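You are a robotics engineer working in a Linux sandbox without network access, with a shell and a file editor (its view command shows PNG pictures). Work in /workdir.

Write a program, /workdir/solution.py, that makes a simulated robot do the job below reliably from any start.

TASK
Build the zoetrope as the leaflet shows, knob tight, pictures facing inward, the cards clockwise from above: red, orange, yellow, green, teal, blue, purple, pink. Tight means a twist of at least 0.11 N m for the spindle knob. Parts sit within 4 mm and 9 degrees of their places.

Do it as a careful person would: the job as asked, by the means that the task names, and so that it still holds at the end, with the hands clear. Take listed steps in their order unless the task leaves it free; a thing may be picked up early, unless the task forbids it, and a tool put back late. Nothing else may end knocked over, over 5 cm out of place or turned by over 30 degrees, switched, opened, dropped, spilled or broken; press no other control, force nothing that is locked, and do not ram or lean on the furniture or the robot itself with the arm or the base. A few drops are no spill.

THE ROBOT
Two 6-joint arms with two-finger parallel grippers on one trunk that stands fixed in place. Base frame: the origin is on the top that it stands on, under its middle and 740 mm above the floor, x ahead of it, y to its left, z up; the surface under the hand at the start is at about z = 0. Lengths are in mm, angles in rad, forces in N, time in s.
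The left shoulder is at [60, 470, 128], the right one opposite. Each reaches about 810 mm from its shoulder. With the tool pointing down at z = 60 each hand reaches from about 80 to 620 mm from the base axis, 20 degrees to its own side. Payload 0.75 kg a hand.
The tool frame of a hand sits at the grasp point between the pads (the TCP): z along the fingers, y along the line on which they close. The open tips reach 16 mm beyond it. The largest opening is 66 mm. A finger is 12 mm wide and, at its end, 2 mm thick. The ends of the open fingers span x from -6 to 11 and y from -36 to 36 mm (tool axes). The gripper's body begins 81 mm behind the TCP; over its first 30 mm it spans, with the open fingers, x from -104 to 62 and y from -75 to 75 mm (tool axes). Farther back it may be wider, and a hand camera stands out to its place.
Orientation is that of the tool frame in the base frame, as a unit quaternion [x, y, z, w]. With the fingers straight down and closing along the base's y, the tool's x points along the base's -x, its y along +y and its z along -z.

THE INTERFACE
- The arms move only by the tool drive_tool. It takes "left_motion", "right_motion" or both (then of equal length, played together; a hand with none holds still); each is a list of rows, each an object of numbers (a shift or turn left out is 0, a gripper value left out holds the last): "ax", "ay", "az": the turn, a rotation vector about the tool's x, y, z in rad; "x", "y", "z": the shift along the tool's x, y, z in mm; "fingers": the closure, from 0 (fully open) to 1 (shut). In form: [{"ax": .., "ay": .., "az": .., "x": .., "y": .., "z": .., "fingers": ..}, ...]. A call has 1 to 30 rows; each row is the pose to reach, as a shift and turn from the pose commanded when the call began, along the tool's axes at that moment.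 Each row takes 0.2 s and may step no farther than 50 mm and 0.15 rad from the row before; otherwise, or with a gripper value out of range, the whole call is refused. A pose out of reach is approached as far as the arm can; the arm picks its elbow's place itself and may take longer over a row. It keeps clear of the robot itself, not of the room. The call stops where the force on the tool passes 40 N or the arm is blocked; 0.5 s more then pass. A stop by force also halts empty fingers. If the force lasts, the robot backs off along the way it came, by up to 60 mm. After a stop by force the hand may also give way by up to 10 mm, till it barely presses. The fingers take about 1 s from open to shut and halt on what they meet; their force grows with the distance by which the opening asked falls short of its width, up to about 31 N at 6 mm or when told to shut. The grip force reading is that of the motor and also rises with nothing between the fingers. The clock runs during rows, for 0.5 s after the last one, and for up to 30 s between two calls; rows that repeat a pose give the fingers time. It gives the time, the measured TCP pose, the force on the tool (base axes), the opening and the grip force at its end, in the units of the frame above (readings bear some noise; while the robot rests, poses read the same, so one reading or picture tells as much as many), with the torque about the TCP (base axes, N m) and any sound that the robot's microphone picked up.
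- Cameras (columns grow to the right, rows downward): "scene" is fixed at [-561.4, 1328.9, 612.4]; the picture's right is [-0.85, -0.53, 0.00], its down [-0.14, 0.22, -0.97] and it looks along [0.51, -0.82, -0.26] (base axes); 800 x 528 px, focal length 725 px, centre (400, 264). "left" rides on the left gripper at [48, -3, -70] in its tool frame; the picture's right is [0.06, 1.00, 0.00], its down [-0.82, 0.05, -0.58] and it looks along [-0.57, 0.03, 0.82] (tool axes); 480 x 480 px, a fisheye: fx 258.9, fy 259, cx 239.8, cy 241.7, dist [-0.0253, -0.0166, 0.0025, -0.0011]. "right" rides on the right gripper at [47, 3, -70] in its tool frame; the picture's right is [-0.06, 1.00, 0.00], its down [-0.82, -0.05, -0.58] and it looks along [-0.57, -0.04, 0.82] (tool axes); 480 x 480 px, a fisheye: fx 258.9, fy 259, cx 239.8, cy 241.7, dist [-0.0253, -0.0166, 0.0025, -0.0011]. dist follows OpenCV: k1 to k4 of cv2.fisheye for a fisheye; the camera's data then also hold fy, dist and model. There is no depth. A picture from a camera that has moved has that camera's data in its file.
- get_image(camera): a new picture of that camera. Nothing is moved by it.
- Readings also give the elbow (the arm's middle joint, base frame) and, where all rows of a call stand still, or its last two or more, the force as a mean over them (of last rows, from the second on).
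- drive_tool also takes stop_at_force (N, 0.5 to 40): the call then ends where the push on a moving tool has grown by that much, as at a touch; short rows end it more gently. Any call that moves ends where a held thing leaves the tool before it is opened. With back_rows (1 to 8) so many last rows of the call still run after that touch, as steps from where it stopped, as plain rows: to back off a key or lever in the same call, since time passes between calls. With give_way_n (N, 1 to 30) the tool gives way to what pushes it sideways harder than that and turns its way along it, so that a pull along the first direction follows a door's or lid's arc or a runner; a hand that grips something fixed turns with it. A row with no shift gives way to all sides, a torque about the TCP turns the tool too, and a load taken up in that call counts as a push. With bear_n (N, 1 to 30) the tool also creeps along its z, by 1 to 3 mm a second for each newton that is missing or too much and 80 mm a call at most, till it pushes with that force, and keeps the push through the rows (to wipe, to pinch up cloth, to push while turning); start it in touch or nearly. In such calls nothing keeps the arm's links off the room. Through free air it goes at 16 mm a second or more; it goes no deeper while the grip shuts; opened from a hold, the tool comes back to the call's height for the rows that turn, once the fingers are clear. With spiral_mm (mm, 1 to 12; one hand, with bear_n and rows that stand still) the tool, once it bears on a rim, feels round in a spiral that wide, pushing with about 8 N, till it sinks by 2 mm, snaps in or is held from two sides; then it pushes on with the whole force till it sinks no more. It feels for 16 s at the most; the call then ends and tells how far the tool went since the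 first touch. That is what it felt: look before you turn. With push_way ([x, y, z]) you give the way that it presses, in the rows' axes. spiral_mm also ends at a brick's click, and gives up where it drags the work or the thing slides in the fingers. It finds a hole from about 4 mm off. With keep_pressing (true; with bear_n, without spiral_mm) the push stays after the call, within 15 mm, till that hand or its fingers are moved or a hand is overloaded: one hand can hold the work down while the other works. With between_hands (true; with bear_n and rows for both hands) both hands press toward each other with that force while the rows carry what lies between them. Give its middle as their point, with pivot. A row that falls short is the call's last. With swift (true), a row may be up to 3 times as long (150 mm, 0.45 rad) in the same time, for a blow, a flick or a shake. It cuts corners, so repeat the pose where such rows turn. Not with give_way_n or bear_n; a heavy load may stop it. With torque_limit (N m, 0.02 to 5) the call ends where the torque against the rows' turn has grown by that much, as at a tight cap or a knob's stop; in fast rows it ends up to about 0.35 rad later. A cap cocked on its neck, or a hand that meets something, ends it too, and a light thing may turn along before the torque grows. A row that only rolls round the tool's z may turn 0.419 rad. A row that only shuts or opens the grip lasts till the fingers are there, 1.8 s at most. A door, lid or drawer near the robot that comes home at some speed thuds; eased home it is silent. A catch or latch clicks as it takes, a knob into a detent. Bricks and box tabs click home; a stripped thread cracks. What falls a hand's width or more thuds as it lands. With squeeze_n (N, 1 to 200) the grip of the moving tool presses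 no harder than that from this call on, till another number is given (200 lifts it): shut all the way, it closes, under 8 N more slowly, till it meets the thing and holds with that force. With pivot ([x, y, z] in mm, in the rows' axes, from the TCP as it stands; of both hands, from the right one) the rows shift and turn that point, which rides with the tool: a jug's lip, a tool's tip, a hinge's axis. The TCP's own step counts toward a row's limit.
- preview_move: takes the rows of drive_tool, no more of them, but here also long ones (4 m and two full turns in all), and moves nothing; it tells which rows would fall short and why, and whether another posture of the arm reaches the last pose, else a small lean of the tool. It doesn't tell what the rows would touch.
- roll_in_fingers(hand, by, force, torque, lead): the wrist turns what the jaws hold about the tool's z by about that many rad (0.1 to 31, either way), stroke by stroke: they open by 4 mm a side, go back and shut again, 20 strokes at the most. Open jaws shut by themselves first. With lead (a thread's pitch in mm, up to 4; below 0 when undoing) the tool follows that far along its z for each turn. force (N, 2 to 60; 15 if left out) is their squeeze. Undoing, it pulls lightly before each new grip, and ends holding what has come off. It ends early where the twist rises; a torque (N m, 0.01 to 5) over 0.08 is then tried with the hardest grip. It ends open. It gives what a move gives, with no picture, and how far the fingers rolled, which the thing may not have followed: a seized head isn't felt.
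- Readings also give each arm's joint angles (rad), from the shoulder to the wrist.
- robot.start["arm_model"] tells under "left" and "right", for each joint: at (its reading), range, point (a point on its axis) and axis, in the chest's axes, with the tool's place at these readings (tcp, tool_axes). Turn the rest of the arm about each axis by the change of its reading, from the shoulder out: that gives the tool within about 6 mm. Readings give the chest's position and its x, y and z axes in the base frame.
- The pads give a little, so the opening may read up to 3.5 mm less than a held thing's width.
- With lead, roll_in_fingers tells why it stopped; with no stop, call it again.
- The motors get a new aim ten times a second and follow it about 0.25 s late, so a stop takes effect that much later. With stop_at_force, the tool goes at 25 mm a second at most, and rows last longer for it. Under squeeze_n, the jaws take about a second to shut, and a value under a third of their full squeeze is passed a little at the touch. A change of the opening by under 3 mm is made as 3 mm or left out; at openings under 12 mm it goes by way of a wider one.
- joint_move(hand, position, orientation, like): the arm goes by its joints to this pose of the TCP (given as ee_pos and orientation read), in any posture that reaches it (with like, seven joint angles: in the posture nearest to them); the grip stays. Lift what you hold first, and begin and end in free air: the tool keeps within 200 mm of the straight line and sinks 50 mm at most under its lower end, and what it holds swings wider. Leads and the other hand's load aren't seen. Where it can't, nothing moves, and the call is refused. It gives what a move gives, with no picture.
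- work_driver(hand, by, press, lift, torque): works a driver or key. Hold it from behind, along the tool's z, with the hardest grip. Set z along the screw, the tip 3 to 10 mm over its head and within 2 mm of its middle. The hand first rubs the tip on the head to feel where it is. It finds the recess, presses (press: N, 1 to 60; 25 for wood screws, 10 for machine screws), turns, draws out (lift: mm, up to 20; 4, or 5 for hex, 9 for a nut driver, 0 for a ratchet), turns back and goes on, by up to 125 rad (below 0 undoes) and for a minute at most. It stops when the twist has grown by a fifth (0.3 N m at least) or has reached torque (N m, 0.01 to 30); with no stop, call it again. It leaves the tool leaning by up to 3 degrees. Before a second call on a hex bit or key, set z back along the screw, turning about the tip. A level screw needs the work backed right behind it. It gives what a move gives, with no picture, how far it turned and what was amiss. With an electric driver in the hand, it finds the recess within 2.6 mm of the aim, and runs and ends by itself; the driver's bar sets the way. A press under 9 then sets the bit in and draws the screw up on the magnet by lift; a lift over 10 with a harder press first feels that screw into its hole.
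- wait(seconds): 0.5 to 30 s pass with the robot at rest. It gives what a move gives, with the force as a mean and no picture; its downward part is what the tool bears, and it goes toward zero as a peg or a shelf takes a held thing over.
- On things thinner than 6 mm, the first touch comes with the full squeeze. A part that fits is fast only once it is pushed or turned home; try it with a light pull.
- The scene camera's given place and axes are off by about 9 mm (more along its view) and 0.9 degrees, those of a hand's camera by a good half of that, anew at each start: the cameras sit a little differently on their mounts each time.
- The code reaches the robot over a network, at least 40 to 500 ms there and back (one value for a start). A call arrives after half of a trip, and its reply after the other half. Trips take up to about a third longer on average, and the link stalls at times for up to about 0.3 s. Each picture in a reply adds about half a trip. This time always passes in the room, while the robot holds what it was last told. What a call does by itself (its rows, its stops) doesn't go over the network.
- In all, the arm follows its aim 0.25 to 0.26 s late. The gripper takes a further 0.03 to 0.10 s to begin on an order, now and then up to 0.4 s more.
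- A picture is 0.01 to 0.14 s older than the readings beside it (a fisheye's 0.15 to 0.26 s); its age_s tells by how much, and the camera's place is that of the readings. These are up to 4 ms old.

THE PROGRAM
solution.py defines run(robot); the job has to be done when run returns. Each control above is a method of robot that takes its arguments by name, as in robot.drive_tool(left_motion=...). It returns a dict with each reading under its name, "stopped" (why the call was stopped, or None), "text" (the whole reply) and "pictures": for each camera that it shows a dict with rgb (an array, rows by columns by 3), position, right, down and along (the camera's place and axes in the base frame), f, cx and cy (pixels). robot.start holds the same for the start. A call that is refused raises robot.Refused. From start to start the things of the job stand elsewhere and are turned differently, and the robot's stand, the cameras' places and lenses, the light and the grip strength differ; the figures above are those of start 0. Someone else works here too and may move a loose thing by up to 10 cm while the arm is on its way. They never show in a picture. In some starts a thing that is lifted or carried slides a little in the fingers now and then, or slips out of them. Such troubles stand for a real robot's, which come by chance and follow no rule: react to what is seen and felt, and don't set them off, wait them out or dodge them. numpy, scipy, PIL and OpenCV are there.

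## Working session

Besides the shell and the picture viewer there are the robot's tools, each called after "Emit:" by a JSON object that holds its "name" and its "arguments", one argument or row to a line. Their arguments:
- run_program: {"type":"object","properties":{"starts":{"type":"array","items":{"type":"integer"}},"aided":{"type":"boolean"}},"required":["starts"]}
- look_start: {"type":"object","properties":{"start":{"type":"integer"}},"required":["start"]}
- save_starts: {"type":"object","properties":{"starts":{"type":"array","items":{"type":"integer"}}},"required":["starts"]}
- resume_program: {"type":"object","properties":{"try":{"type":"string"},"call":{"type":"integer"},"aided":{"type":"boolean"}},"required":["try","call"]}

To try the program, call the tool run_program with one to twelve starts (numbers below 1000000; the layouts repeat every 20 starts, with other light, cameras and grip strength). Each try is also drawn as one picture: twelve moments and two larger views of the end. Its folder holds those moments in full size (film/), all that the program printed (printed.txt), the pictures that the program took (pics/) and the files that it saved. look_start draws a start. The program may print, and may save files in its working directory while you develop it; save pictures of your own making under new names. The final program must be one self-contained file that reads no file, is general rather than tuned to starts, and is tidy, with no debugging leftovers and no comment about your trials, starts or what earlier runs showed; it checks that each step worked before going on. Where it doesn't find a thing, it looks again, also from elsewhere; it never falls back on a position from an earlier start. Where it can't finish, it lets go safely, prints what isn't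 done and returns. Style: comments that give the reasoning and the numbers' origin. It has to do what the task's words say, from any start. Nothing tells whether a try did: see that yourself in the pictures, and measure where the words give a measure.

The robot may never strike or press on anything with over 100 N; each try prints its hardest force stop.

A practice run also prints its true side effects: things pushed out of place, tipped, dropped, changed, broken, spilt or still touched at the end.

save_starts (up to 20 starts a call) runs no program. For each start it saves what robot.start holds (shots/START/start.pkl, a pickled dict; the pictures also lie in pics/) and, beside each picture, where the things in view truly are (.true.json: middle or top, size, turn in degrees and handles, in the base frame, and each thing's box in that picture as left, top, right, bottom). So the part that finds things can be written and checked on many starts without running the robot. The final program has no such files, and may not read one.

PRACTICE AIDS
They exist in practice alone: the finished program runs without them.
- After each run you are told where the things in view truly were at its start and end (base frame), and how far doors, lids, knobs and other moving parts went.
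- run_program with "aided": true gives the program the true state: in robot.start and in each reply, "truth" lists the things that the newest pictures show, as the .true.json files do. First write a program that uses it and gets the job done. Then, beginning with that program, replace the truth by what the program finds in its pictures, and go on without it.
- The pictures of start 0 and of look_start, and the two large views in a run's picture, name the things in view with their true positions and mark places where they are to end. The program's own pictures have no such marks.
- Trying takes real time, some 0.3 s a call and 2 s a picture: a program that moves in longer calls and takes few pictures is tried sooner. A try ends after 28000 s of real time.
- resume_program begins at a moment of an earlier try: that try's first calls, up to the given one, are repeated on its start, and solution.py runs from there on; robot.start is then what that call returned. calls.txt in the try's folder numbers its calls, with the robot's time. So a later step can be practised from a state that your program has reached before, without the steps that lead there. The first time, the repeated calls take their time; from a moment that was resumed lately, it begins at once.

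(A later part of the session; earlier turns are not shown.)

```bash
cd /workdir && cat src/p0_head.py src/p3_arm.py
```

```text
"""Builds the zoetrope in the leaflet's order: collar, turntable, knob, then the eight cards.

The arms are soft and their readings are some millimetres and degrees off, so nothing is aimed by
the readings alone. Every hand picture is located on the grid of the kit board. These fixes
calibrate the arm as the job goes on, and the fingers' outline tells where the camera sits on the
hand. All places are kept in the board frame: its origin lies on the table under the board's
middle, x runs across the board away from the robot, y along it to the left, z up.
Lengths are in mm and angles in rad unless a name says otherwise.
"""
import copy
from collections import namedtuple

import cv2
import numpy as np
from scipy import ndimage
from scipy.spatial.transform import Rotation

DEG = np.pi / 180
UP = np.array([0.0, 0.0, 1.0])

# The kit's sizes, measured in hand pictures that were laid flat by the grid.
BOARD_HALF = np.array([130.0, 340.0])
BOARD_TOP = 7.0
PITCH = 20.0                          # of the printed grid
GRID_PHASE = np.array([0.0, 10.0])    # 12 by 33 cells: a line in the middle across, a cell along
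STAND_HALF, STAND_TOP = 44.5, 25.0
SHAFT_TOP, SPINDLE_TOP = 71.0, 83.0   # an 8 mm shaft that ends in 12 mm of M6 thread
DISC_R, DISC_H = 71.9, 7.8
SLOT_R, SLOT_HALF, SLOT_GAP = 62.05, 13.15, 1.63    # half the slot's length and half its width
CARD_HALF, CARD_H, CARD_THICK, TAB_HALF, TAB_H = 22.0, 80.0, 3.0, 13.0, 8.0
PANEL_HALF, BAND_H = 19.25, 15.5      # the white picture, and the band of colour above it
CARD_TOP, HOLDER_TOP = 89.0, 25.0     # as a card stands in its holder

# A round part's name, radius and height, the radius of its hole, and its middle's height once built in.
Round = namedtuple("Round", "name radius height hole home")
COLLAR = Round("collar", 12.0, 16.0, 4.33, STAND_TOP + 8.0)
HUB = Round("turntable", 15.0, 30.0, 4.3, STAND_TOP + 16.0 + 15.0)
KNOB = Round("knob", 13.3, 14.0, 3.1, SHAFT_TOP + 8.0)
BRASS_R = 4.6                         # the knob's threaded insert
DISC_LEVEL = DISC_H - HUB.height / 2    # the disc's top, from the hub's middle
DISC_TOP = HUB.home + DISC_LEVEL

# Tints are the logarithms of red and of blue over green, with the board as the white balance.
BOARD_COLOUR = np.array([73.0, 96.0, 84.0])
BOARD, TABLE, GREY, WOOD = (-0.26, -0.13), (-0.15, 0.14), (0.03, -0.06), (0.19, -0.34)
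CARDS = {"red": (1.24, -0.24), "orange": (0.71, -1.34), "yellow": (0.23, -1.75), "green": (-0.67, -0.93),
         "teal": (-1.32, -0.10), "blue": (-0.54, 0.61), "purple": (0.52, 0.77), "pink": (0.51, 0.15)}


class Trouble(Exception):
    """A step did not work."""


def rot(v):
    """The matrix of a rotation vector."""
    return cv2.Rodrigues(np.asarray(v, float))[0]


def rotvec(R):
    return Rotation.from_matrix(R).as_rotvec()


def about_z(angle):
    return rot(UP * angle)


def unit(v):
    return v / (np.linalg.norm(v, axis=-1, keepdims=True) + 1e-12)


def heading(angle):
    """Level unit vectors at these angles from the board's x."""
    angle = np.asarray(angle, float)
    return np.stack([np.cos(angle), np.sin(angle), 0 * angle], -1)


def wrap(angle, period=2 * np.pi):
    return (angle + period / 2) % period - period / 2


def at_height(p, z):
    return np.array([p[0], p[1], z], float)


def hand_down(yaw, lean=0.0):
    """Tool axes with the fingers down. The camera looks toward heading(yaw); a positive lean
    swings the fingertips that way too, about the line on which the fingers close."""
    return about_z(yaw) @ np.diag([-1.0, 1.0, -1.0]) @ rot([0, -lean, 0])


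def yaw_of(R):
    """The heading of a level part's x, from its axes."""
    return np.arctan2(R[1, 0], R[0, 0])


def tilt_of(R):
    return np.arccos(min(abs(R[2, 2]), 1))


def raised(pose, by):
    return pose[0] + by * UP, pose[1]


def compose(frame, pose):
    """A pose (place, axes) that is given in a frame, taken out of that frame."""
    return frame[0] + frame[1] @ pose[0], frame[1] @ pose[1]


def within(frame, pose):
    """A pose as seen in a frame."""
    return frame[1].T @ (pose[0] - frame[0]), frame[1].T @ pose[1]


def robust_step(J, e, scale, stiffness=0.0, offset=0.0):
    """One Gauss-Newton step that ignores residuals well beyond scale. stiffness pulls each
    parameter, which now lies at offset, back to zero."""
    w = 1 / (1 + (e / scale) ** 2) ** 2
    H = J.T @ (J * w[:, None]) + np.diag(stiffness * np.ones(J.shape[1]) + 1e-9)
    return -np.linalg.solve(H, J.T @ (w * e) + stiffness * offset), H


def jacobian(f, x, step=1e-4):
    f0 = f(x)
    return f0, np.stack([(f(x + d) - f0) / step for d in np.eye(len(x)) * step], -1)


# ---------------------------------------------------------------------------------------------
# The arms
# ---------------------------------------------------------------------------------------------

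MOVING_JOINTS = [0, 1, 3, 4, 5, 6]    # the third of the seven listed joints is fixed
FULL_OPENING = 66.0
UPPER_ARM, HAND_LENGTH = 305.0, 186.0    # shoulder to elbow, and wrist to TCP


class Calibration:
    """A Kalman filter for what lies between the joint readings and the camera's true pose: the
    base's place and turn on the board, and for each arm six joint offsets, the sag of shoulder
    and elbow, and the error of the stated camera mount (shift, turn)."""
    SLOTS = {"left": slice(4, 18), "right": slice(18, 32)}

    def __init__(self):
        arm = [0.03] * 6 + [0.01] * 2 + [4.0] * 3 + [0.006] * 3
        self.x = np.array([-330.0] + [0.0] * 31)    # the board lies within the arms' reach, ahead
        self.P = np.diag(np.array([70.0, 70.0, 2.0, 0.1] + arm + arm) ** 2)


class Arm:
    """One arm. Poses are (place, axes) of the tool in the board frame."""

    def __init__(self, robot, hand, calibration):
        self.robot, self.hand, self.calibration = robot, hand, calibration
        start = robot.start
        model, chest = start["arm_model"][hand], np.array(start["chest position"])
        self.q_model = np.array(model["at"])[MOVING_JOINTS]
        self.limits = np.array(model["range"])[MOVING_JOINTS]
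        self.points = np.array(model["point"])[MOVING_JOINTS] + chest
        self.axes = unit(np.array(model["axis"])[MOVING_JOINTS])
        self.tcp = np.array(model["tcp"]) + chest
        self.tool_axes = Rotation.from_matrix(np.array(model["tool_axes"]).T).as_matrix()
        picture = start["pictures"][hand]
        tool = Rotation.from_quat(start[hand + "_orientation"]).as_matrix()
        camera = Rotation.from_matrix(np.c_[picture["right"], picture["down"], picture["along"]]).as_matrix()
        self.stated_mount = (tool.T @ camera, tool.T @ (np.array(picture["position"]) - start[hand + "_ee_pos"]))
        self.mount = self.stated_mount
        self.note(start)
        self.command = None    # the joint angles that the motors aim at, while that is known
        self.last_fix = self.q
        self.load = None    # what the hand holds: a round part, or a card's colour
        self.held = None    # its pose in the tool frame

    # --- kinematics ---

    def _chain(self, q):
        """The tool's place and axes in the base frame, and their Jacobian."""
        R, shift, axes, points = np.eye(3), np.zeros(3), [], []
        for axis, point, angle in zip(self.axes, self.points, q - self.q_model):
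            axes.append(R @ axis)
            points.append(R @ point + shift)
            turn = rot(axis * angle)
            shift, R = shift + R @ (point - turn @ point), R @ turn
        p = R @ self.tcp + shift
        return p, R @ self.tool_axes, np.hstack([np.cross(axes, p - np.array(points)), axes]).T

    def _camera(self, q, x):
        own = x[Calibration.SLOTS[self.hand]]
        lever = -self._chain(q)[2][2]
        p, R, _ = self._chain(q + own[:6] + np.array([0, own[6] * lever[1] / 500, own[7] * lever[2] / 300, 0, 0, 0]))
        base = about_z(x[3])
        return base @ R @ rot(own[11:]) @ self.stated_mount[0], x[:3] + base @ (p + R @ (self.stated_mount[1] + own[8:11]))

    def _tool(self, camera):
        R = camera[0] @ self.mount[0].T
        return camera[1] - R @ self.mount[1], R

    def pose(self, q=None):
        """The true pose at these joint readings, by default the latest."""
        return self._tool(self._camera(self.q if q is None else q, self.calibration.x))

    def joints_for(self, pose, q):
        """The readings near q at which the tool truly has this pose, or None if out of reach."""
        base = about_z(self.calibration.x[3])
        for _ in range(40):
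            p, R = self.pose(q)
            error = np.r_[base.T @ (pose[0] - p), base.T @ rotvec(pose[1] @ R.T)]
            step = np.linalg.solve(self._chain(q)[2], error)
            q = q + step / max(1, np.abs(step).max() / 0.3)
            if np.abs(step).max() < 2e-5:
                return q if q[2] > 0.1 else None    # short of the straight elbow, where it is stiff
        return None

    def reaches(self, pose, margin=0.1):
        """The joints for this pose if all keep a margin to their limits, else None."""
        shoulder = self.shoulder()
        out = np.arctan2(pose[0][1] - shoulder[1], pose[0][0] - shoulder[0])
        yaw = np.arctan2(-pose[1][0, 1], pose[1][1, 1])
        q = self.joints_for(pose, np.array([out * self.axes[0, 2], 0.2, 1.3, 0, 1.6,
                                            wrap(out - yaw) * self.axes[0, 2]]))
        if q is None:
            return None
        q[5] = wrap(q[5])
        # The robot does not mind the room, and a wall stands some 180 mm to the right of its right shoulder.
        elbow, wrist = UPPER_ARM * np.sin(q[1]) * np.sin(out), pose[0][1] - HAND_LENGTH * pose[1][1, 2] - shoulder[1]
        if self.hand == "right" and min(elbow, wrist) < -95:
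            return None
        return q if ((q > self.limits[:, 0] + margin) & (q < self.limits[:, 1] - margin)).all() else None

    def shoulder(self):
        x = self.calibration.x
        return x[:3] + about_z(x[3]) @ self.points[1]

    def outward(self, place):
        """The heading from the shoulder to this place."""
        return np.arctan2(*(np.asarray(place)[:2] - self.shoulder()[:2])[::-1])

    # --- sensing ---

    def note(self, reply):
        self.q = np.array(reply[self.hand + "_joint angles"])[MOVING_JOINTS]
        self.width = reply[self.hand + "_grip_width"]
        self.force = np.array(reply[self.hand + "_ft_force"])
        self.reply = reply

    def look(self, picture=None):
        """A picture with its pose in the board frame; a good fix also improves the calibration."""
        if picture is None:
            self.relax()    # also gives the picture, which lags the readings, time to catch up
            picture = self.robot.get_image(camera=self.hand)["pictures"][self.hand]
        cal = self.calibration
        view = View(picture, *self._camera(self.q, cal.x))
        view.hidden = finger_mask(view, self.mount, self.width)
        expected = (view.R, view.p)

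        def change(x):
            R, p = self._camera(self.q, x)
            return np.r_[rotvec(R @ expected[0].T), p - expected[1]]

        fix = fit_grid(view)
        if fix is not None:
            # The joint offsets wander by a mrad or so with posture and load.
            offsets = np.arange(6) + Calibration.SLOTS[self.hand].start
            cal.P[offsets, offsets] += 3e-4 ** 2 + 2e-3 ** 2 * np.abs(self.q - self.last_fix).max()
            self.last_fix = self.q
            H = jacobian(change, cal.x, 1e-5)[1]
            # The encoders count in steps of 1.5 mrad, a scatter of 0.45 mrad.
            noise = fix[2] + H[:, offsets] @ H[:, offsets].T * 6e-4 ** 2 + np.diag([5e-4] * 3 + [0.1] * 3) ** 2
            S = H @ cal.P @ H.T + noise
            view.R, view.p = fix[:2]
            settle_cell(view, expected[1], S[3:5, 3:5])
            surprise = np.r_[rotvec(view.R @ expected[0].T), view.p - expected[1]]
            gain = cal.P @ H.T @ np.linalg.inv(S)
            cal.x = cal.x + gain @ surprise
            cal.P = cal.P - gain @ S @ gain.T
            view.located = True
        view.tool = self._tool((view.R, view.p))
        return view

    # --- moving ---

    def _friction(self, q):
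        """How far each joint sags from its command, and how far friction can hold it from there either
        way. Both grow with the load's lever. Fitted to slow sweeps of the joints in several postures."""
        lever = -self._chain(q)[2][2]
        return (np.array([0, 37, 26, 33, 20, 0]) * lever * 1e-6,
                np.array([2.2, 4.1 + 0.02 * lever[1], 7.2, 3.1, 2.6, 2.4]) * 1e-3)

    def _known_command(self):
        """Rows count from the commanded pose, which no reading tells. At first and after a stop it is
        set by the one call that takes a pose outright, to where the arm stays as it is."""
        if self.command is None:
            self.command = self.q - self._friction(self.q)[0]
            p, R, _ = self._chain(self.command)
            try:
                self.note(self.robot.joint_move(hand=self.hand, position=p.tolist(), like=self.reply[self.hand + "_joint angles"],
                                                orientation=Rotation.from_matrix(R).as_quat().tolist()))
            except self.robot.Refused:
                pass    # the guess is then off by the joints' play at most, and the pictures show that
        return self.command

    def _path(self, goals, stride):
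        """Joint readings, one for each row, along straight lines through the goal poses."""
        path, q, (p0, R0) = [], self.q, self.pose()
        for p1, R1 in goals:
            end = self.reaches((p1, R1), 0.02)
            if end is None:
                raise Trouble(f"the {self.hand} arm does not reach {np.round(p1)}")
            # The wrist goes the way round that keeps it inside its range.
            yaw = (end[0] - q[0] - end[5] + q[5]) * self.axes[0, 2]
            swing = rotvec(R0.T @ about_z(-yaw) @ R1)
            n = max(np.linalg.norm(p1 - p0) / stride, (abs(yaw) + np.linalg.norm(swing)) / 0.11)
            t = np.linspace(0, 1, int(1.2 * n) + 2)[1:]
            for s in t - 0.6 * (stride > 10) * np.sin(2 * np.pi * t) / np.pi / 2:    # eased if fast, against overshoot
                q = self.joints_for((p0 + s * (p1 - p0), about_z(s * yaw) @ R0 @ rot(s * swing)), q)
                if q is None:
                    raise Trouble(f"the {self.hand} arm has no way to {np.round(p1)}")
                path.append(q)
            p0, R0 = p1, R1
        return path

    def _rows(self, commands, opening=None):
        p0, R0, _ = self._chain(self._known_command())
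        rows = []
        for command in commands:
            p, R, _ = self._chain(command)
            row = dict(zip(("x", "y", "z", "ax", "ay", "az"), np.r_[R0.T @ (p - p0), rotvec(R0.T @ R)].tolist()))
            if opening is not None:
                row["fingers"] = float(np.clip(1 - opening / FULL_OPENING, 0, 1))
            rows.append(row)
        return rows

    def drive(self, rows, **options):
        """Returns why the call was stopped, or None."""
        self.note(self.robot.drive_tool(**{self.hand + "_motion": rows}, **options))
        if self.reply["stopped"] or "as far as the arm can" in self.reply["text"]:
            self.command = None
        return self.reply["stopped"]

    def _send(self, commands, opening=None, **options):
        rows = self._rows(commands, opening)
        self.command = commands[-1]
        return self.drive(rows, **options)

    def relax(self):
        """Aims the motors so that the joints hold still by themselves. Left to friction, they creep."""
        self._send([self.q - self._friction(self.q)[0]])

    def passes(self, goals):
        """Whether the arm gets through these poses without meeting a limit or the robot itself."""
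        try:
            path = np.array(self._path(goals, 60.0))
            rows = self._rows([q - self._friction(q)[0] for q in path[::-1][::len(path) // 30 + 1][::-1]])
            return "fall short" not in self.robot.preview_move(**{self.hand + "_motion": rows})["text"]
        except (Trouble, self.robot.Refused):
            return False

    def move(self, *goals, stride=28.0, opening=None):
        """Goes through the goal poses in free air, at stride mm a row. The tracked command strays from the
        true one by some millimetres as the rows add up. Where a slow move ends tells by how much; a
        quarter of it is believed, as each end also scatters by a millimetre."""
        path = self._path(goals, stride)
        self._follow(path, opening)
        if stride <= 8 and self.command is not None:
            missed = np.linalg.norm(self.pose()[0] - goals[-1][0])
            self.command = self.command + (self.q - path[-1]) / 4 / max(1, missed / 4)

    def press(self, goal, stride=3.0):
        """Goes slowly to a pose that may lie beyond a touch. The arm gives way by 1.5 mm a newton."""
        self._follow(self._path([goal], stride))

    def _follow(self, path, opening=None):
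        """Each joint's command leads it by what friction will hold back."""
        commands, lead, turned, way = [], self._known_command() - self.q, self.q, np.zeros(6)
        for q in path:
            moved = np.abs(q - turned) > 6e-4
            way, turned = np.where(moved, np.sign(q - turned), way), np.where(moved, q, turned)
            sag, play = self._friction(q)
            lead = lead + np.clip(way * play - sag - lead, -0.02, 0.02) if q is not path[-1] else way * play - sag
            commands.append(turned + lead)
        for first in range(0, len(commands), 30):
            stopped = self._send(commands[first:first + 30], opening)
            if stopped:
                raise Trouble(f"the {self.hand} arm was stopped: {stopped}")

    def nudge(self, point, shift, yaw):
        """Shifts a point of the tool sideways by a millimetre or two, with the wrist alone. Its joints
        have the least play and the shortest levers, and the hand tips by a quarter degree a millimetre."""
        axes = self.pose()[1]

        def effect(turn):
            p, R = self.pose(self.q + np.r_[0, 0, 0, turn])
            return np.r_[(p + R @ point)[:2], rotvec(R @ axes.T)[2]]

        self._follow([self.q + np.r_[0, 0, 0, np.linalg.solve(jacobian(effect, np.zeros(3))[1], np.r_[shift[:2], yaw])]])

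    def roll(self, angle, step, **options):
        """Rolls the last joint, clockwise from above. Returns why it stopped, or None."""
        turns = np.linspace(0, angle, int(np.ceil(abs(angle) / step)) + 1)[1:]
        commands = self._known_command() + turns[:, None] * np.eye(6)[5]
        for first in range(0, len(commands), 30):
            stopped = self._send(commands[first:first + 30], **options)
            if stopped:
                return stopped
        return None

    def grip(self, opening, squeeze=200):
        self.drive([{"fingers": float(np.clip(1 - opening / FULL_OPENING, 0, 1))}], squeeze_n=squeeze)
        return self.width

    def release(self, opening):
        self.load = self.held = None
        self.grip(opening)


def hand_points(opening):
    """Points at most 10 mm apart on the outside of the hand, in the tool frame. The fingers, their
    rail and the camera were measured in side views by the other hand. The body spans what is stated,
    in the shape of a cross."""
    def patch(xs, ys, z):
        xs, ys = (np.linspace(a, b, int((b - a) / 10) + 2) for a, b in (xs, ys))
        return np.stack(np.meshgrid(xs, ys, z), -1).reshape(-1, 3)

    points = [patch((-20, 20), (-75, 75), -64), patch((40, 64), (-20, 20), -72),
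              patch((-35, 35), (-75, 75), -81), patch((-104, 62), (-30, 30), -81)]
    for z in np.linspace(TIP[2], -57, 10):
        low, high, inner, outer = (np.interp(-z, [-15.5, 0, 20, 40, 57], row) for row in
                                   ([-2, -7, -14, -21, -27], [8, 11, 15, 21, 27], [0, 1.5, 3.5, 5.5, 7], [2, 8.5, 17, 24, 26]))
        finger = patch((low, high), (opening / 2 + inner, opening / 2 + outer), z)
        points += [finger, finger * [1, -1, 1]]
    return np.vstack(points)
```

```bash
cd /workdir && sed -n 1,330p src/p4_job.py
```

```text
# ---------------------------------------------------------------------------------------------
# The job
# ---------------------------------------------------------------------------------------------

PARKED = {"left": (np.array([-70.0, 370.0, 215.0]), hand_down(-20 * DEG)),
          "right": (np.array([-70.0, -320.0, 215.0]), hand_down(20 * DEG))}
# First looks as (place, yaw, opening). They cover the board, and the changes of yaw and opening
# separate the camera's mount from the joints' offsets.
SURVEY = {"left": [([-20, 170, 190], -40, 40), ([-50, 210, 200], 0, 66), ([-70, 320, 200], -60, 20)],
          "right": [([100, -230, 200], 0, 66), ([-70, -205, 200], 0, 66), ([-110, -90, 200], -90, 40), ([0, -40, 180], 50, 20)]}
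# Cards go in over the stand's corners, where a push cannot tip it, and edge-on to the arm, so that the
# slot's narrow way is governed by the base joint, which has the least play. The hands lean to reach that far.
STATION = {"left": 45 * DEG, "right": -45 * DEG}
CARD_LEAN = 25 * DEG
PINCH = np.array([2.5, 0.0, 12.0])    # the pads bear just behind the fingertips
CARD_PINCH = 18.0                     # below the card's top; any deeper, the fingers would meet the next card
# How far above a part's middle it is pinched: the tips stay 2.5 mm and more off what it stands on.
PINCH_HEIGHT = {COLLAR: -0.5, HUB: 6.0, KNOB: -1.0}
TWIST_WANTED = 0.185    # N m as read: 0.11 asked for, 0.03 of joint friction, and a margin for noise


def pinch_of(part):
    """The knob is taken on the wrist's axis, as it is going to be turned."""
    return PINCH * [part is not KNOB, 1, 1]


def lean_for(axis):
    """The hand's lean at which this direction of the tool frame points up."""
    return np.arctan2(-axis[0], -axis[2])


class Job:
    def __init__(self, robot):
        calibration = Calibration()
        self.robot = robot
        self.left, self.right = (Arm(robot, hand, calibration) for hand in ("left", "right"))
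        self.stand = None    # the pose of the top of its plate
        self.loose = {}      # round part: its pose when last seen, or None
        self.holders = {}    # colour: the middle of the card's top in its holder
        self.threaded = []   # the round parts that have been put on the spindle
        self.table = None    # the mounted turntable's pose, with its x through the red card's slot
        self.seated = []     # the colours that stand in the turntable
        self.done = []

    # --- getting about ---

    def spindle(self, z):
        return at_height(self.stand[0], z)

    def clearance(self, points, but=None):
        """The least distance from these points to the things on the table. Each is taken as an upright
        block: its middle, its half sizes, the radius of its corners and its top."""
        blocks = [(self.stand[0], (52, 52), 0, STAND_TOP), (self.stand[0], (0, 0), 4, SPINDLE_TOP)]
        if self.table is not None:
            blocks += [(self.stand[0], (0, 0), DISC_R, DISC_TOP), (self.stand[0], (0, 0), HUB.radius, SPINDLE_TOP + 3)]
        for top in self.holders.values():
            blocks += [(top, (2, CARD_HALF), 0, CARD_TOP), (top, (7, 28), 0, HOLDER_TOP)]
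        for part, pose in self.loose.items():
            if pose is not None and part is not but:
                blocks.append((pose[0], (0, 0), part.radius + 2, pose[0][2] + part.height / 2 + 2))
                if part is HUB:
                    blocks.append((pose[0], (0, 0), DISC_R, pose[0][2] + DISC_LEVEL))
        # The leaflet stands 20 mm or more behind the board, somewhere along it, and leans back by 27 degrees.
        least = np.maximum(0.89 * (BOARD_HALF[0] + 20 + 0.5 * points[:, 2] - points[:, 0]), np.abs(points[:, 1]) - BOARD_HALF[1]).min()
        for middle, half, radius, top in blocks:
            beside = np.linalg.norm(np.maximum(np.abs(points[:, :2] - middle[:2]) - half, 0), axis=1) - radius
            least = min(least, np.hypot(np.maximum(beside, 0), np.maximum(points[:, 2] - top, 0)).min())
        return least

    def headroom(self, arm):
        """The height of the TCP at which the hand and its load pass 18 mm over everything."""
        hang = 16 if arm.load is None else 82 if arm.load in CARDS else 36 if arm.load is HUB else 24
        return (DISC_TOP - TAB_H + CARD_H if self.seated else CARD_TOP) + 18 + hang

    def route(self, arm, goal):
        """Up, across and down to the goal."""
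        here, z = arm.pose(), self.headroom(arm)
        up = [raised(here, z - here[0][2])] if here[0][2] < z - 5 else []
        return up + ([raised(goal, z - goal[0][2])] if goal[0][2] < z - 5 else []) + [goal]

    def travel(self, arm, goal, opening=None):
        self.park(self.left if arm is self.right else self.right)
        arm.move(*self.route(arm, goal), opening=opening)

    def park(self, arm):
        if np.linalg.norm(arm.pose()[0] - PARKED[arm.hand][0]) > 70:
            arm.move(*self.route(arm, PARKED[arm.hand]))

    def first_passable(self, options):
        """Of (cost, arm, pose), the cheapest that the arm can get to. The mast stands close to the board, and the
        robot refuses most poses with the wrist within 175 mm of it, so those cost more. Each pose is tried 10 mm
        nearer to the mast, to leave room for corrections."""
        mast = self.right.calibration.x[:3]

        def cost(option):
            place, axes = option[2]
            return option[0] + max(0, 175 - np.linalg.norm((place - HAND_LENGTH * axes[:, 2] - mast)[:2])) / 2

        for _, arm, pose in sorted(options, key=cost):
            self.park(self.left if arm is self.right else self.right)
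            if arm.passes(self.route(arm, (pose[0] + 10 * unit(at_height(mast - pose[0], 0)), pose[1]))):
                return arm, pose
        raise Trouble("no way of the hands leads there")

    def look(self, arm):
        """A picture in which the cards that stand in the turntable mask what is behind them."""
        view = arm.look()
        for colour in self.seated:
            p, R = self.seat(colour)
            view.hide(p + np.array([[0, -1, 0], [0, 1, 0], [0, 1, -1], [0, -1, -1]]) * [1, CARD_HALF, CARD_H - TAB_H] @ R.T)
        return view

    def line_up(self, arm, point, aim, tolerance):
        """Brings a point of the tool to its aim, by looking and correcting. aim(view) gives the place and the
        hand's axes that are wanted. tolerance is how far the point may stay off along the tool's x and y, and
        how far too high. Returns the last view."""
        lead, moved = np.zeros(3), False
        for attempt in range(14):
            view = self.look(arm)
            place, axes = aim(view)
            shift, turn = place - view.tool[0] - view.tool[1] @ point(), rotvec(axes @ view.tool[1].T)
            off = at_height(shift, 0) @ axes[:, :2]
            ease = 1 + attempt / 8    # a correction is itself some 0.6 mm off, so the demand eases with each one
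            lead, moved = lead + moved * np.clip(shift, -4, 4) / 2, False
            if np.linalg.norm(off) > 3.5 or np.linalg.norm(turn) > 1.5 * DEG * ease or not -tolerance[2] < shift[2] < 2.7:
                # The shoulder and elbow only come to rest predictably at the end of a slow way down.
                # What such a move leaves is partly made up for in the next.
                goal, moved = (place + lead - axes @ point(), axes), True
                if shift[2] > -5:
                    arm.move(raised(goal, 8), stride=6)
                arm.move(goal, stride=3)
            elif np.linalg.norm(off / tolerance[:2]) > ease or abs(turn[2]) > DEG * ease:
                arm.nudge(point(), shift, turn[2])
            else:
                return view
        raise Trouble(f"the {arm.hand} hand does not come to rest where it should")

    def lower(self, arm, view, point, z, stride=3.0):
        """Goes straight down from where the view was taken until this point of the tool is at height z."""
        arm.press(raised(arm.pose(), z - (view.tool[0] + view.tool[1] @ point)[2]), stride)

    # --- finding things ---

    def survey(self):
        shots = {arm: [(arm.look(self.robot.start["pictures"][arm.hand]), arm.width)] for arm in (self.left, self.right)}
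        for arm, taken in shots.items():
            for place, yaw, opening in SURVEY[arm.hand]:
                arm.move((np.array(place, float), hand_down(yaw * DEG)), opening=opening)
                taken.append((arm.look(), arm.width))
            arm.mount = fit_mount(taken, arm.stated_mount)
        views = [view for taken in shots.values() for view, _ in taken if view.located]
        self.stand = find_stand(views) or self.search("stand", find_stand)
        for colour in CARDS:
            top = find_card(views, colour)
            self.holders[colour] = self.search(colour + " card", lambda v: find_card(v, colour)) if top is None else top
        self.loose = {part: find_part(views, part) for part in (COLLAR, HUB, KNOB)}

    def search(self, name, find, near=np.zeros(3)):
        """Looks down on one patch of the table after the other, the nearest first, until find succeeds."""
        patches = [at_height(near, 0)] + [np.array([x, y, 0.0]) for x in (-190, -60, 90) for y in range(-390, 391, 130)]
        for patch in sorted(patches, key=lambda p: np.linalg.norm(p - near)):
            options = [(np.linalg.norm(patch - arm.shoulder()) + 20 * abs(turn), arm,
                        (at_height(patch, 190), hand_down(arm.outward(patch) + turn)))
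                       for arm in (self.left, self.right) for turn in (0, 1.5, -1.5)]
            try:
                arm, pose = self.first_passable([option for option in options if option[1].reaches(option[2]) is not None])
            except Trouble:
                continue
            self.travel(arm, pose, FULL_OPENING)
            found = find([self.look(arm)])
            if found is not None:
                return found
        raise Trouble(f"the {name} is nowhere to be seen")

    # --- the round parts ---

    def fits_spindle(self, arm, part, lean):
        """Whether this arm can put the part on the spindle, held so that it is upright at this lean."""
        if part is KNOB:
            return arm is self.right and abs(lean) < 7.5 * DEG
        return abs(lean) < 33 * DEG and arm.reaches((self.spindle(150), hand_down(arm.outward(self.stand[0]), lean))) is not None

    def grasp_pose(self, part, axes):
        middle, own = self.loose[part]
        place = middle + own[:, 2] * PINCH_HEIGHT[part] - axes @ pinch_of(part)
        tips = place + np.array([[x, y, TIP[2]] for x in (-4, 10) for y in (-1.8 * part.radius, 1.8 * part.radius)]) @ axes.T
        return place + UP * max(0, *(surface(tip) + 1.5 - tip[2] for tip in tips)), axes

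    def choose_grasp(self, part):
        """The arm and the hand's pose for taking the part: clear of everything, the pads on the part's side,
        its face in the camera's view, and if it can be, so that the part goes straight on to the spindle."""
        own, options = hand_points(2 * part.radius + 16), []
        middle, axis = self.loose[part][0], self.loose[part][1][:, 2]
        for yaw in np.arange(0, 360, 15) * DEG:
            for lean in np.unique([0, 4, -4, 15, -15, 25, -25, 35, -round(lean_for(axis @ hand_down(yaw)) / DEG)]) * DEG:
                pose = self.grasp_pose(part, hand_down(yaw, lean))
                points, up = pose[0] + own @ pose[1].T, axis @ pose[1]
                room = min(self.clearance(points, part), points[own[:, 2] < -50, 2].min() - BOARD_TOP - 5)
                to_camera = unit(pose[0] + pose[1] @ self.right.mount[1] - middle)
                if abs(up[1]) > 0.17 or room < 3 or to_camera @ axis < np.cos(60 * DEG):
                    continue
                for arm in (self.left, self.right):
                    q = arm.reaches(pose, 0.18)
                    if q is not None and arm.reaches(raised(pose, 145 - pose[0][2])) is not None:
                        cost = 4 * max(12 - room, 0) + 20 * (abs(lean) + abs(lean_for(up))) + 3 * abs(q[5]) + 60 * abs(up[1])
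                        direct = all(self.fits_spindle(arm, part, lean_for(up) + d * DEG) for d in (-3, 3))
                        options.append((cost + 35 * (not direct), arm, pose))
        return self.first_passable(options)

    def pick(self, part):
        """Takes the loose part and returns the arm. The hand looks again at each step down, since
        somebody may have moved the part meanwhile."""
        near = np.zeros(3)
        for _ in range(6):
            if self.loose[part] is None:
                self.loose[part] = self.search(part.name, lambda views: find_part(views, part), near)
            arm, grasp = self.choose_grasp(part)
            planned = self.loose[part]
            near = planned[0]
            self.travel(arm, raised(grasp, self.headroom(arm) + 5 - grasp[0][2]), 2 * part.radius + 16)
            for height, stride in ((45, 14), (20, 6), (0, 4), (None, 0)):
                view = self.look(arm)
                seen = self.loose[part] = self.sight(view, part)
                if seen is None or np.linalg.norm(seen[0] - near) > 6 or seen[1][:, 2] @ planned[1][:, 2] < np.cos(15 * DEG):
                    break
                if height is not None:
                    arm.move(raised(self.grasp_pose(part, grasp[1]), height), stride=stride)
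            else:
                if self.close_on(arm, part, view):
                    return arm
        raise Trouble(f"the {part.name} could not be picked up")

    def sight(self, view, part):
        """The part's pose in this view, or None. It is looked for where it was, then anywhere."""
        old, edges = self.loose[part], face_edges(part)
        if part is HUB:
            edges = np.vstack([edges, turntable_edges()])
        tilted = tilt_of(old[1]) > 0.01
        pose, match = fit_part([view], edges, old, [2, 2, 0.5 + tilted], [0.05 * tilted, 0.05 * tilted, 0.05], (4, 3, 2))
        between_fingers = np.linalg.norm(view.tool[0] - pose[0]) < 45    # they hide and shade it
        return pose if match > (0.45 if between_fingers else 0.7) else find_part([view], part)

    def close_on(self, arm, part, view):
        """Shuts the fingers on the part and lifts it. Returns whether the hand has it."""
        held = within(view.tool, self.loose[part])
        if np.linalg.norm(held[0] + held[1][:, 2] * PINCH_HEIGHT[part] - pinch_of(part)) > 4.5:
            return False
        if abs(arm.grip(0, 200 if part is KNOB else 15) + 1 - 2 * part.radius) > 2.5:
            arm.release(2 * part.radius + 16)
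            return False
        # The pads centre the part and square it to themselves.
        axis = unit(held[1][:, 2] * [1, 0, 1])
        arm.load, arm.held = part, (held[0] * [1, 0, 1], np.c_[np.cross([0, 1, 0], axis), [0, 1, 0], axis])
        self.loose[part] = None
        arm.move(raised(arm.pose(), 30), stride=8)
        return True

    def check_load(self, arm, view):
        """Measures how the part now lies in the fingers."""
        part, edges = arm.load, face_edges(arm.load)
        if abs(arm.width + 1 - 2 * part.radius) > 3.5:
            raise Trouble(f"the {part.name} has slipped out of the fingers")
        if part is HUB:
            edges = np.vstack([edges, ring(DISC_R, DISC_LEVEL, 64)])
        # A small face shows its tilt to 2 degrees only, so a lesser change is not believed.
        pose = fit_part([view.from_hand()], edges, arm.held, [2, 0.3, 3], [0, 0.1, 0], (8, 5, 3, 2))[0]
        if part is not HUB and pose[1][:, 2] @ arm.held[1][:, 2] > np.cos(3.5 * DEG):
            pose = fit_part([view.from_hand()], edges, arm.held, [1, 0.3, 2], 0, (5, 3, 2))[0]
        arm.held = pose

    def set_down(self, arm):
        """Stands the held part on a free spot of the board, from which it can be taken straight."""
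        part, options = arm.load, []
        lean = np.clip(lean_for(arm.held[1][:, 2]), -30 * DEG, 30 * DEG)
        points, radius = hand_points(2 * part.radius + 16), DISC_R - 10 if part is HUB else 25
        for x in (-100, -75, -50):
            for y in range(-260, 261, 20):
                spot = np.array([x, y, BOARD_TOP + part.height / 2 + 1.5])
                if np.linalg.norm(spot[:2] - self.stand[0][:2]) < DISC_R + 45 \
                        or part is KNOB and self.right.reaches(raised((spot, hand_down(0)), 140)) is None:
                    continue
                for turn in (0, 0.8, -0.8, 1.6, -1.6, 2.4, -2.4):
                    axes = hand_down(arm.outward(spot) + turn, lean)
                    pose = (spot - axes @ arm.held[0], axes)
                    room = min(self.clearance(pose[0] + points @ axes.T) + 15, self.clearance(spot[None]) - radius)
                    if room > 20 and arm.reaches(raised(pose, 130)) is not None:
                        options.append((np.linalg.norm(spot - arm.pose()[0]) - 6 * min(room, 35) + 10 * abs(turn) - x, arm, pose))
        pose = self.first_passable(options)[1]
        self.travel(arm, raised(pose, 30))
        arm.move(raised(pose, 12), stride=6)
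        view = self.look(arm)
        self.check_load(arm, view)
        own = view.tool[1] @ arm.held[1]
        lowest = part.height / 2 * abs(own[2, 2]) + part.radius * np.sin(tilt_of(own))
        self.lower(arm, view, arm.held[0], BOARD_TOP + lowest + 0.5)
        place = compose(arm.pose(), arm.held)[0]
        arm.release(2 * part.radius + 16)
        self.loose[part] = (at_height(place, BOARD_TOP + part.height / 2), np.eye(3))

    def make_room(self):
        """The turntable overhangs the stand. A knob that lies there is moved aside first."""
        if self.loose[KNOB] is None:
            self.loose[KNOB] = self.search(KNOB.name, lambda views: find_part(views, KNOB))
        if np.linalg.norm(self.loose[KNOB][0][:2] - self.stand[0][:2]) < DISC_R + 26:
            self.set_down(self.pick(KNOB))

    def see_stand(self, view):
        """The stand has a little play in its nest. Once on, the turntable hides it and shows its place."""
        if self.table is None:
            pose, match = fit_part([view], stand_edges(), self.stand, [1, 1, 0], [0, 0, 0.02], (3, 2))
            self.stand = pose if match > 0.5 else self.stand
        else:
            edges = [turntable_edges()] + [face_edges(KNOB) + [UP * (KNOB.home - HUB.home), 0 * UP, 0 * UP]] * (KNOB.name in self.done)
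            pose, match = fit_part([view], np.vstack(edges), (at_height(self.table[0], HUB.home), self.table[1]),
                                   [1, 1, 0.2], [0.015, 0.015, 0.03], (4, 3, 2))
            if match > 0.4:
                self.table = pose
                self.stand = (at_height(pose[0], STAND_TOP), self.stand[1])

    def put_on_spindle(self, arm):
        """Threads the held part on the spindle. The knob stays in the hand, resting on the thread."""
        part = arm.load

        def mouth():
            return arm.held[0] - arm.held[1][:, 2] * part.height / 2

        def axes():
            return hand_down(arm.outward(self.stand[0]), lean_for(arm.held[1][:, 2]))
```

```bash
cd /workdir && sed -n 330,640p src/p4_job.py
```

```text
            return hand_down(arm.outward(self.stand[0]), lean_for(arm.held[1][:, 2]))

        def aim(z):
            def at(view):
                self.check_load(arm, view)
                if part is not HUB:    # which hides the stand
                    self.see_stand(view)
                return self.spindle(z), axes()
            return at

        self.travel(arm, (self.spindle(SPINDLE_TOP + 30) - axes() @ mouth(), axes()))
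        arm.move((self.spindle(SPINDLE_TOP + 16) - axes() @ mouth(), axes()), stride=5)
        view = self.line_up(arm, mouth, aim(SPINDLE_TOP + 4), (0.55, 0.55, 5))
        # The knob's bore takes 5 mm of the tip before its thread bears; the others go on to the shaft.
        self.lower(arm, view, mouth(), SPINDLE_TOP - (7 if part is KNOB else 8))
        view = self.look(arm)
        self.check_load(arm, view)
        if (view.tool[0] + view.tool[1] @ mouth())[2] > SPINDLE_TOP - 2.5:
            raise Trouble(f"the {part.name} has missed the spindle")
        self.threaded.append(part)
        if part is KNOB:
            return arm.press(raised(arm.pose(), -1.5))    # some 1 N, for the thread to take
        # The stand is light and the fit is close, so the hand would rock it on the way down:
        # the part slides the last bit by itself.
        arm.nudge(mouth(), self.spindle(0) - view.tool[0] - view.tool[1] @ mouth(), 0)
        self.lower(arm, view, mouth(), part.home - part.height / 2 + (8 if part is COLLAR else 16), 4)
        arm.relax()
        arm.release(2 * part.radius + 14)
        arm.move(raised(arm.pose(), 135 - arm.pose()[0][2]), stride=12)

    def height_on_spindle(self, view, part):
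        """The height of the middle of a part that has been put on the spindle."""
        edges = {COLLAR: ring(COLLAR.radius, COLLAR.height / 2), HUB: ring(DISC_R, DISC_LEVEL, 64),
                 KNOB: ring(BRASS_R, KNOB.height / 2, 24, -1)}[part]    # the knob is as dark as the shaded disc
        fits = [fit_part([view], edges, (self.spindle(z), np.eye(3)), [0.3, 0.3, 3], 0, (3, 2))
                for z in np.arange(part.home, SPINDLE_TOP + part.height / 2 + 3, 2)]
        pose, match = max(fits, key=lambda fit: fit[1])
        if match < 0.5:
            raise Trouble(f"the {part.name} does not show on the spindle")
        return pose[0][2]

    def fetch(self, part):
        """Returns the arm that holds the part so that it can go on the spindle."""
        arm = self.left if self.left.load is part else self.right if self.right.load is part else self.pick(part)
        for _ in range(2):
            if not self.fits_spindle(arm, part, lean_for(arm.held[1][:, 2])):
                self.set_down(arm)
                arm = self.pick(part)
        return arm

    def mount(self, part):
        arm = self.right
        if part in self.threaded:    # an earlier attempt got that far: the part is still there, or it has come off
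            self.travel(arm, (self.spindle(135), hand_down(arm.outward(self.stand[0]))), 2 * part.radius + 14)
            self.threaded.remove(part)
            self.height_on_spindle(self.look(arm), part)
            self.threaded.append(part)
        else:
            arm = self.fetch(part)
            self.put_on_spindle(arm)
        if part is KNOB:
            self.screw_down()
            return self.tighten()
        view = self.look(arm)
        height = self.height_on_spindle(view, part)
        if height > part.home + (6 if part is COLLAR else 2):    # the small collar shows its height less well
            self.work_down(part, height)
            raise Trouble(f"the {part.name} is not down on the spindle")
        if part is HUB:
            self.table = (self.spindle(HUB.home), about_z(slot_phase(view, self.spindle(DISC_TOP))))
        self.see_stand(view)

    def work_down(self, part, height):
        """Frees a part that hangs on the shaft, with a twist and a light push."""
        arm = self.right
        self.travel(arm, (self.spindle(135), hand_down(arm.outward(self.stand[0]))), 2 * part.radius + 14)
        self.centre_hand(0, height + PINCH_HEIGHT[part] - 3, 0.7)
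        arm.grip(0, 15)
        place, axes = arm.pose()
        arm.press((place - min(height - part.home, 8) * UP, about_z(0.4) @ axes), 2)
        arm.grip(2 * part.radius + 14)

    # --- the knob ---

    def centre_hand(self, wrist, z, tolerance):
        """Brings the right hand's axis on to the spindle's, at this height of the fingertips and with its last joint at wrist."""
        arm, axes = self.right, hand_down(self.right.outward(self.stand[0]) - wrist)

        def aim(view):
            self.see_stand(view)
            return self.spindle(z), axes

        return self.line_up(arm, lambda: TIP * UP, aim, (tolerance, tolerance, 2.7))

    def twist(self):
        """The torque about the vertical, as the mean of some noisy readings."""
        readings = [self.right.reply["right_torque"][2]]
        for _ in range(3):
            readings.append(self.robot.wait(seconds=0.5)["right_torque"][2])
        return np.mean(readings)

    def screw_down(self):
        """Screws the knob down in strokes of the wrist. The seat comes abruptly, and pads that slip on
        it would drag the light stand along, so the strokes are slow and end on the torque."""
        arm, reach, stopped = self.right, 2.6, None
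        for _ in range(15):    # the thread takes six turns
            if arm.load is None:
                height = self.height_on_spindle(self.look(arm), KNOB)
                if stopped and height < KNOB.home + 1.2:
                    return
                arm.roll(-reach - arm.q[5], 0.4)
                self.centre_hand(-reach, max(height - 4.5, SHAFT_TOP + 4), 0.7)
                arm.grip(0)
            stopped = arm.roll(reach - arm.q[5], 0.1, torque_limit=0.06)
            arm.release(2 * KNOB.radius + 12)
        raise Trouble("the knob does not come to its seat")

    def tighten(self):
        """Turns the seated knob on in small steps, each with a reading of the twist at rest."""
        arm = self.right
        arm.roll(-arm.q[5], 0.4)
        self.centre_hand(0, SHAFT_TOP + 4, 0.7)
        arm.grip(0)
        twists = []
        for _ in range(20):    # the twist grows by 0.014 N m a step
            arm.roll(0.02, 0.02)
            twists.append(self.twist())
            if np.mean(twists[-2:]) > TWIST_WANTED:
                break
        arm.release(2 * KNOB.radius + 12)
        if max(twists) < 0.15:
            raise Trouble("the knob is not tight")

    # --- the cards ---

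    def seat(self, colour):
        """The pose of a card in its slot; the slots follow each other clockwise from the red one."""
        turn = about_z(-list(CARDS).index(colour) * np.pi / 4)
        return compose(self.table, (turn @ [SLOT_R, 0, DISC_LEVEL - TAB_H + CARD_H], turn))

    def see_ring(self, yaw=-50 * DEG):
        """Looks into the ring from right above the spindle, where no card hides another or a slot."""
        arm, axes = self.right, hand_down(yaw, -12 * DEG)
        self.travel(arm, (self.spindle(265) - axes @ arm.mount[1], axes), FULL_OPENING)
        view = self.look(arm)
        self.see_stand(view)
        view.hidden = finger_mask(view, arm.mount, arm.width)
        return view

    def check_ring(self):
        """Makes sure that the cards put in so far stand in their slots, with their pictures inward."""
        amiss = self.seated
        for yaw in (-50 * DEG, -20 * DEG):
            view = self.see_ring(yaw)
            amiss = [colour for colour in amiss if not stands_there(view, colour, self.seat(colour))]
            if not amiss:
                return
        raise Trouble(f"the {amiss[0]} card does not show in its slot")

    def turn_table(self, angle):
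        """Turns the turntable by its hub. The light grip passes the narrower knob without touching it."""
        arm = self.right
        self.travel(arm, (self.spindle(150), hand_down(arm.outward(self.stand[0]) - angle / 2)), 40)
        self.centre_hand(angle / 2, 118, 1.5)
        self.centre_hand(angle / 2, DISC_TOP + 15, 0.7)
        if abs(arm.grip(0, 6) + 0.5 - 2 * HUB.radius) < 1.8:
            before = arm.q[5]
            arm.roll(-angle, 0.08)
            self.table = (self.table[0], about_z(yaw_of(self.table[1]) + before - arm.q[5]))
        arm.grip(40)
        arm.move(raised(arm.pose(), 70), stride=10)

    def present(self, colour, arm):
        """Turns the card's slot to the arm's station."""
        for _ in range(4):
            angle = wrap(STATION[arm.hand] - yaw_of(self.seat(colour)[1]))
            if abs(angle) < 7 * DEG:
                return
            self.turn_table(angle)
            self.see_ring()
        raise Trouble("the turntable does not turn")

    def card_hand(self, arm, card):
        """The hand's axes for a card in this pose: the camera looks along the card, away from the arm."""
        return hand_down(yaw_of(card[1]) + (np.pi / 2 if arm is self.right else -np.pi / 2), CARD_LEAN)

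    def pick_card(self, colour, arm):
        """Draws the card out of its holder."""
        card = (self.holders[colour], np.eye(3))
        axes = self.card_hand(arm, card)
        place = card[0] - CARD_PINCH * UP
        self.travel(arm, (place + 55 * UP - axes @ PINCH, axes), 20)
        self.look(arm)
        arm.move((place + 26 * UP - axes @ PINCH, axes), stride=8)
        view = self.line_up(arm, lambda: PINCH, lambda view: (place, axes), (1.2, 0.7, 2.7))
        if not 0.8 < arm.grip(0) < 3.6:
            arm.release(20)
            raise Trouble(f"the fingers have missed the {colour} card")
        held = within(view.tool, card)
        up = unit(held[1][:, 2] * [1, 0, 1])
        normal = np.array([0, np.sign(held[1][1, 0]), 0])
        arm.load, arm.held = colour, (held[0] * [1, 0, 1], np.c_[normal, np.cross(up, normal), up])
        arm.move(raised(arm.pose(), 26), stride=5)

    def insert_card(self, arm, seat, depth):
        """Stands the held card in a slot of this depth. seat(view) gives the pose that the card has there."""
        def foot():
            return arm.held[0] - arm.held[1][:, 2] * CARD_H

        def over_slot(view, height, outside=0.0):
            top, own = seat(view)
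            return top + own @ [outside, 0, depth - CARD_H] + height * UP, about_z(yaw_of(own)) @ arm.held[1].T

        def hand_at(place, axes):
            return place - axes @ foot(), axes

        def aim(view):
            if arm.width < 0.8:
                raise Trouble(f"the {arm.load} card has slipped out of the fingers")
            arm.held = follow_slide(view.from_hand(), arm.held)
            return over_slot(view, 4)

        # The card is measured just beside the slot, where nothing wooden lies behind its edge.
        self.travel(arm, hand_at(*over_slot(None, 30, 16)))
        view = self.look(arm)
        aim(view)
        arm.held = fit_held_card(view.from_hand(), arm.held, PINCH)
        arm.move(hand_at(*over_slot(None, 25, 3)), hand_at(*over_slot(None, 14)), stride=5)
        view = self.line_up(arm, foot, aim, (1.1, 0.45, 5))
        bottom = over_slot(None, -depth)[0][2]
        self.lower(arm, view, foot(), bottom - 1.5)
        view = self.look(arm)
        aim(view)
        if (view.tool[0] + view.tool[1] @ foot())[2] > bottom + 3:
            raise Trouble(f"the {arm.load} card has missed its slot")
        arm.release(16)
        arm.move(raised(arm.pose(), 35), stride=8)

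    def add_card(self, colour):
        def seat(view):
            if view is not None:
                self.see_stand(view)
            return self.seat(colour)

        arm = self.left if self.holders[colour][1] > self.stand[0][1] else self.right
        if colour not in self.seated:
            if not self.seated:    # any slot will do for the first card
                self.table = (self.table[0], about_z(STATION[arm.hand] + wrap(yaw_of(self.table[1]) - STATION[arm.hand], np.pi / 4)))
            if arm.load is None:
                self.present(colour, arm)
                self.pick_card(colour, arm)
            self.insert_card(arm, seat, TAB_H)
            self.seated.append(colour)
        self.check_ring()

    # --- the whole ---

    def steps(self):
        yield "survey", self.survey
        yield COLLAR.name, lambda: self.mount(COLLAR)
        yield "room for the turntable", self.make_room
        yield HUB.name, lambda: self.mount(HUB)
        yield KNOB.name, lambda: self.mount(KNOB)
        for colour in CARDS:
            yield colour + " card", lambda: self.add_card(colour)

    def recover(self):
        """Takes the hands straight up out of whatever went wrong."""
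        for arm in (self.left, self.right):
            if arm.load is not None and (arm.width < 0.8 or arm.load in self.threaded):
                arm.release(40)
            if arm.pose()[0][2] < self.headroom(arm) - 5:
                arm.move(raised(arm.pose(), 30), stride=6)

    def work(self):
        """Each step is tried up to six times, and takes up where its last attempt ended."""
        for name, step in self.steps():
            for attempts_left in range(5, -1, -1):
                try:
                    if name not in self.done:
                        step()
                        self.done.append(name)
                except Trouble:
                    self.recover()
                    if not attempts_left:
                        raise

    def leave(self, arm):
        """Puts down what the hand still holds, and takes the hand clear."""
        for _ in range(3):
            try:
                if arm.load in CARDS:
                    self.insert_card(arm, lambda view: (self.holders[arm.load], np.eye(3)), HOLDER_TOP + CARD_H - CARD_TOP)
                elif arm.load is not None:
                    self.set_down(arm)
                return self.park(arm)
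            except Trouble:
                self.recover()


def run(robot):
    job = Job(robot)
    try:
        job.work()
    except (Trouble, robot.Refused) as trouble:
        print(f"Stopped: {trouble}. Not done:", ", ".join(name for name, _ in job.steps() if name not in job.done))
    else:
        print("The zoetrope is built.")
    job.leave(job.left)
    job.leave(job.right)
```

```bash
cd /workdir && grep -n -A70 "^ *tighten" runs/030_start11/log.txt | cut -c1-200 | head -100; cat runs/030_start11/printed.txt
```

```text
256:  tighten  [call 229 t 330]
257-    roll -0.757 0.400 -> None 
258-    line_up right   (0.700 0.700 2.700) [call 230 t 331]
259-      look right -> v61  [10.3  0.2 89.4][-0.1  0.2 52.5]  w38.3 
260-      see_stand v61 -> None [10.14, -0.26] [ -0.    0.1 -21.2] 56.0 T:[10.  0. 56.] y-21 t0
261-      move right ([10.1 -0.3 98.5] R[ 0.   0.  54.5]) 6 err [-0.2  0.3 -2.6]
262-      move right ([10.1 -0.3 90.5] R[ 0.   0.  54.5]) 3 err [-0.8  0.3  0.9]
263-      look right -> v62  [ 9.9 -0.2 92.3][-0.2 -0.1 54.6]  w38.3 
264-      see_stand v62 -> None [10.11, -0.23] [ -0.    0.1 -21.2] 56.0 T:[10.  0. 56.] y-21 t0
265-    line_up -> v62 
266-    grip 0 -> 25.800 
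267-    roll 0.020 0.020 -> None 
268-    twist  -> 0.040 
269-    roll 0.020 0.020 -> None 
270-    twist  -> 0.138 
271-    roll 0.020 0.020 -> None 
272-    twist  -> 0.135 
273-    roll 0.020 0.020 -> None 
274-    twist  -> 0.150 
275-    roll 0.020 0.020 -> None 
276-    twist  -> 0.177 
277-    roll 0.020 0.020 -> None 
278-    twist  -> 0.188 
279-    roll 0.020 0.020 -> None 
280-    twist  -> 0.110 
281-    roll 0.020 0.020 -> None 
282-    twist  -> 0.165 
283-    roll 0.020 0.020 -> None 
284-    twist  -> 0.130 
285-    roll 0.020 0.020 -> None 
286-    twist  -> 0.125 
287-    roll 0.020 0.020 -> None 
288-    twist  -> 0.110 
289-    roll 0.020 0.020 -> None 
290-    twist  -> 0.080 
291-    roll 0.020 0.020 -> None 
292-    twist  -> 0.040 
293-    roll 0.020 0.020 -> None 
294-    twist  -> 0.108 
295-    roll 0.020 0.020 -> None 
296-    twist  -> 0.128 
297-    roll 0.020 0.020 -> None 
298-    twist  -> 0.150 
299-    roll 0.020 0.020 -> None 
300-    twist  -> 0.178 
301-    roll 0.020 0.020 -> None 
302-    twist  -> 0.190 
303-    roll 0.020 0.020 -> None 
304-    twist  -> 0.177 
305-    roll 0.020 0.020 -> None 
306-    twist  -> 0.210 
307-    grip 38.600 -> 38.300 
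308-CHECKPOINT red call 318 t 418.1
309-KNOB T:[10.  0. 79.] y-12 t0
310-add_card red [call 318 t 418]
311-  turn_table 0.369 [call 318 t 418]
312-    move right ([ 10.1  -0.2 150. ] R[ 0.   0.  43.9])  err [-0.3 -0.7 -1. ]
313-    line_up right   (1.500 1.500 2.700) [call 319 t 420]
314-      look right -> v63  [ 10.6  -0.6 151.3][-0.1 -0.2 43.6]  w38.3 
315-      see_stand v63 -> None [10.17, -0.18] [ 0.   0.4 22.4] 56.1 T:[10.  0. 56.] y-23 t0
316-      move right ([ 10.2  -0.2 133.6] R[ 0.   0.  43.9]) 3 err [ 0.1 -0.3 -0.1]
317-      look right -> v64  [ 10.5  -0.4 133.5][ 0.  -0.  43.7]  w38.3 
318-      see_stand v64 -> None [10.1, -0.11] [-0.   0.4 22.4] 56.0 T:[10.  0. 56.] y-23 t0
319-    line_up -> v64 
320-    line_up right   (0.700 0.700 2.700) [call 324 t 424]
321-      look right -> v65  [ 10.6  -0.3 133.4][ 0.   0.  43.6]  w38.3 
322-      see_stand v65 -> None [10.13, -0.12] [ 0.   0.4 22.4] 56.1 T:[10.  0. 56.] y-23 t0
323-      move right ([10.1 -0.1 79.3] R[ 0.   0.  43.9]) 3 err [ 0.4 -0.2 -0.6]
324-      look right -> v66  [10.1  0.1 78.7][ 0.1  0.2 43.9]  w38.3 
325-      see_stand v66 -> None [10.12, -0.11] [ 0.   0.3 22.4] 56.1 T:[10.  0. 56.] y-23 t0
326-    line_up -> v66 
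The zoetrope is built.
```

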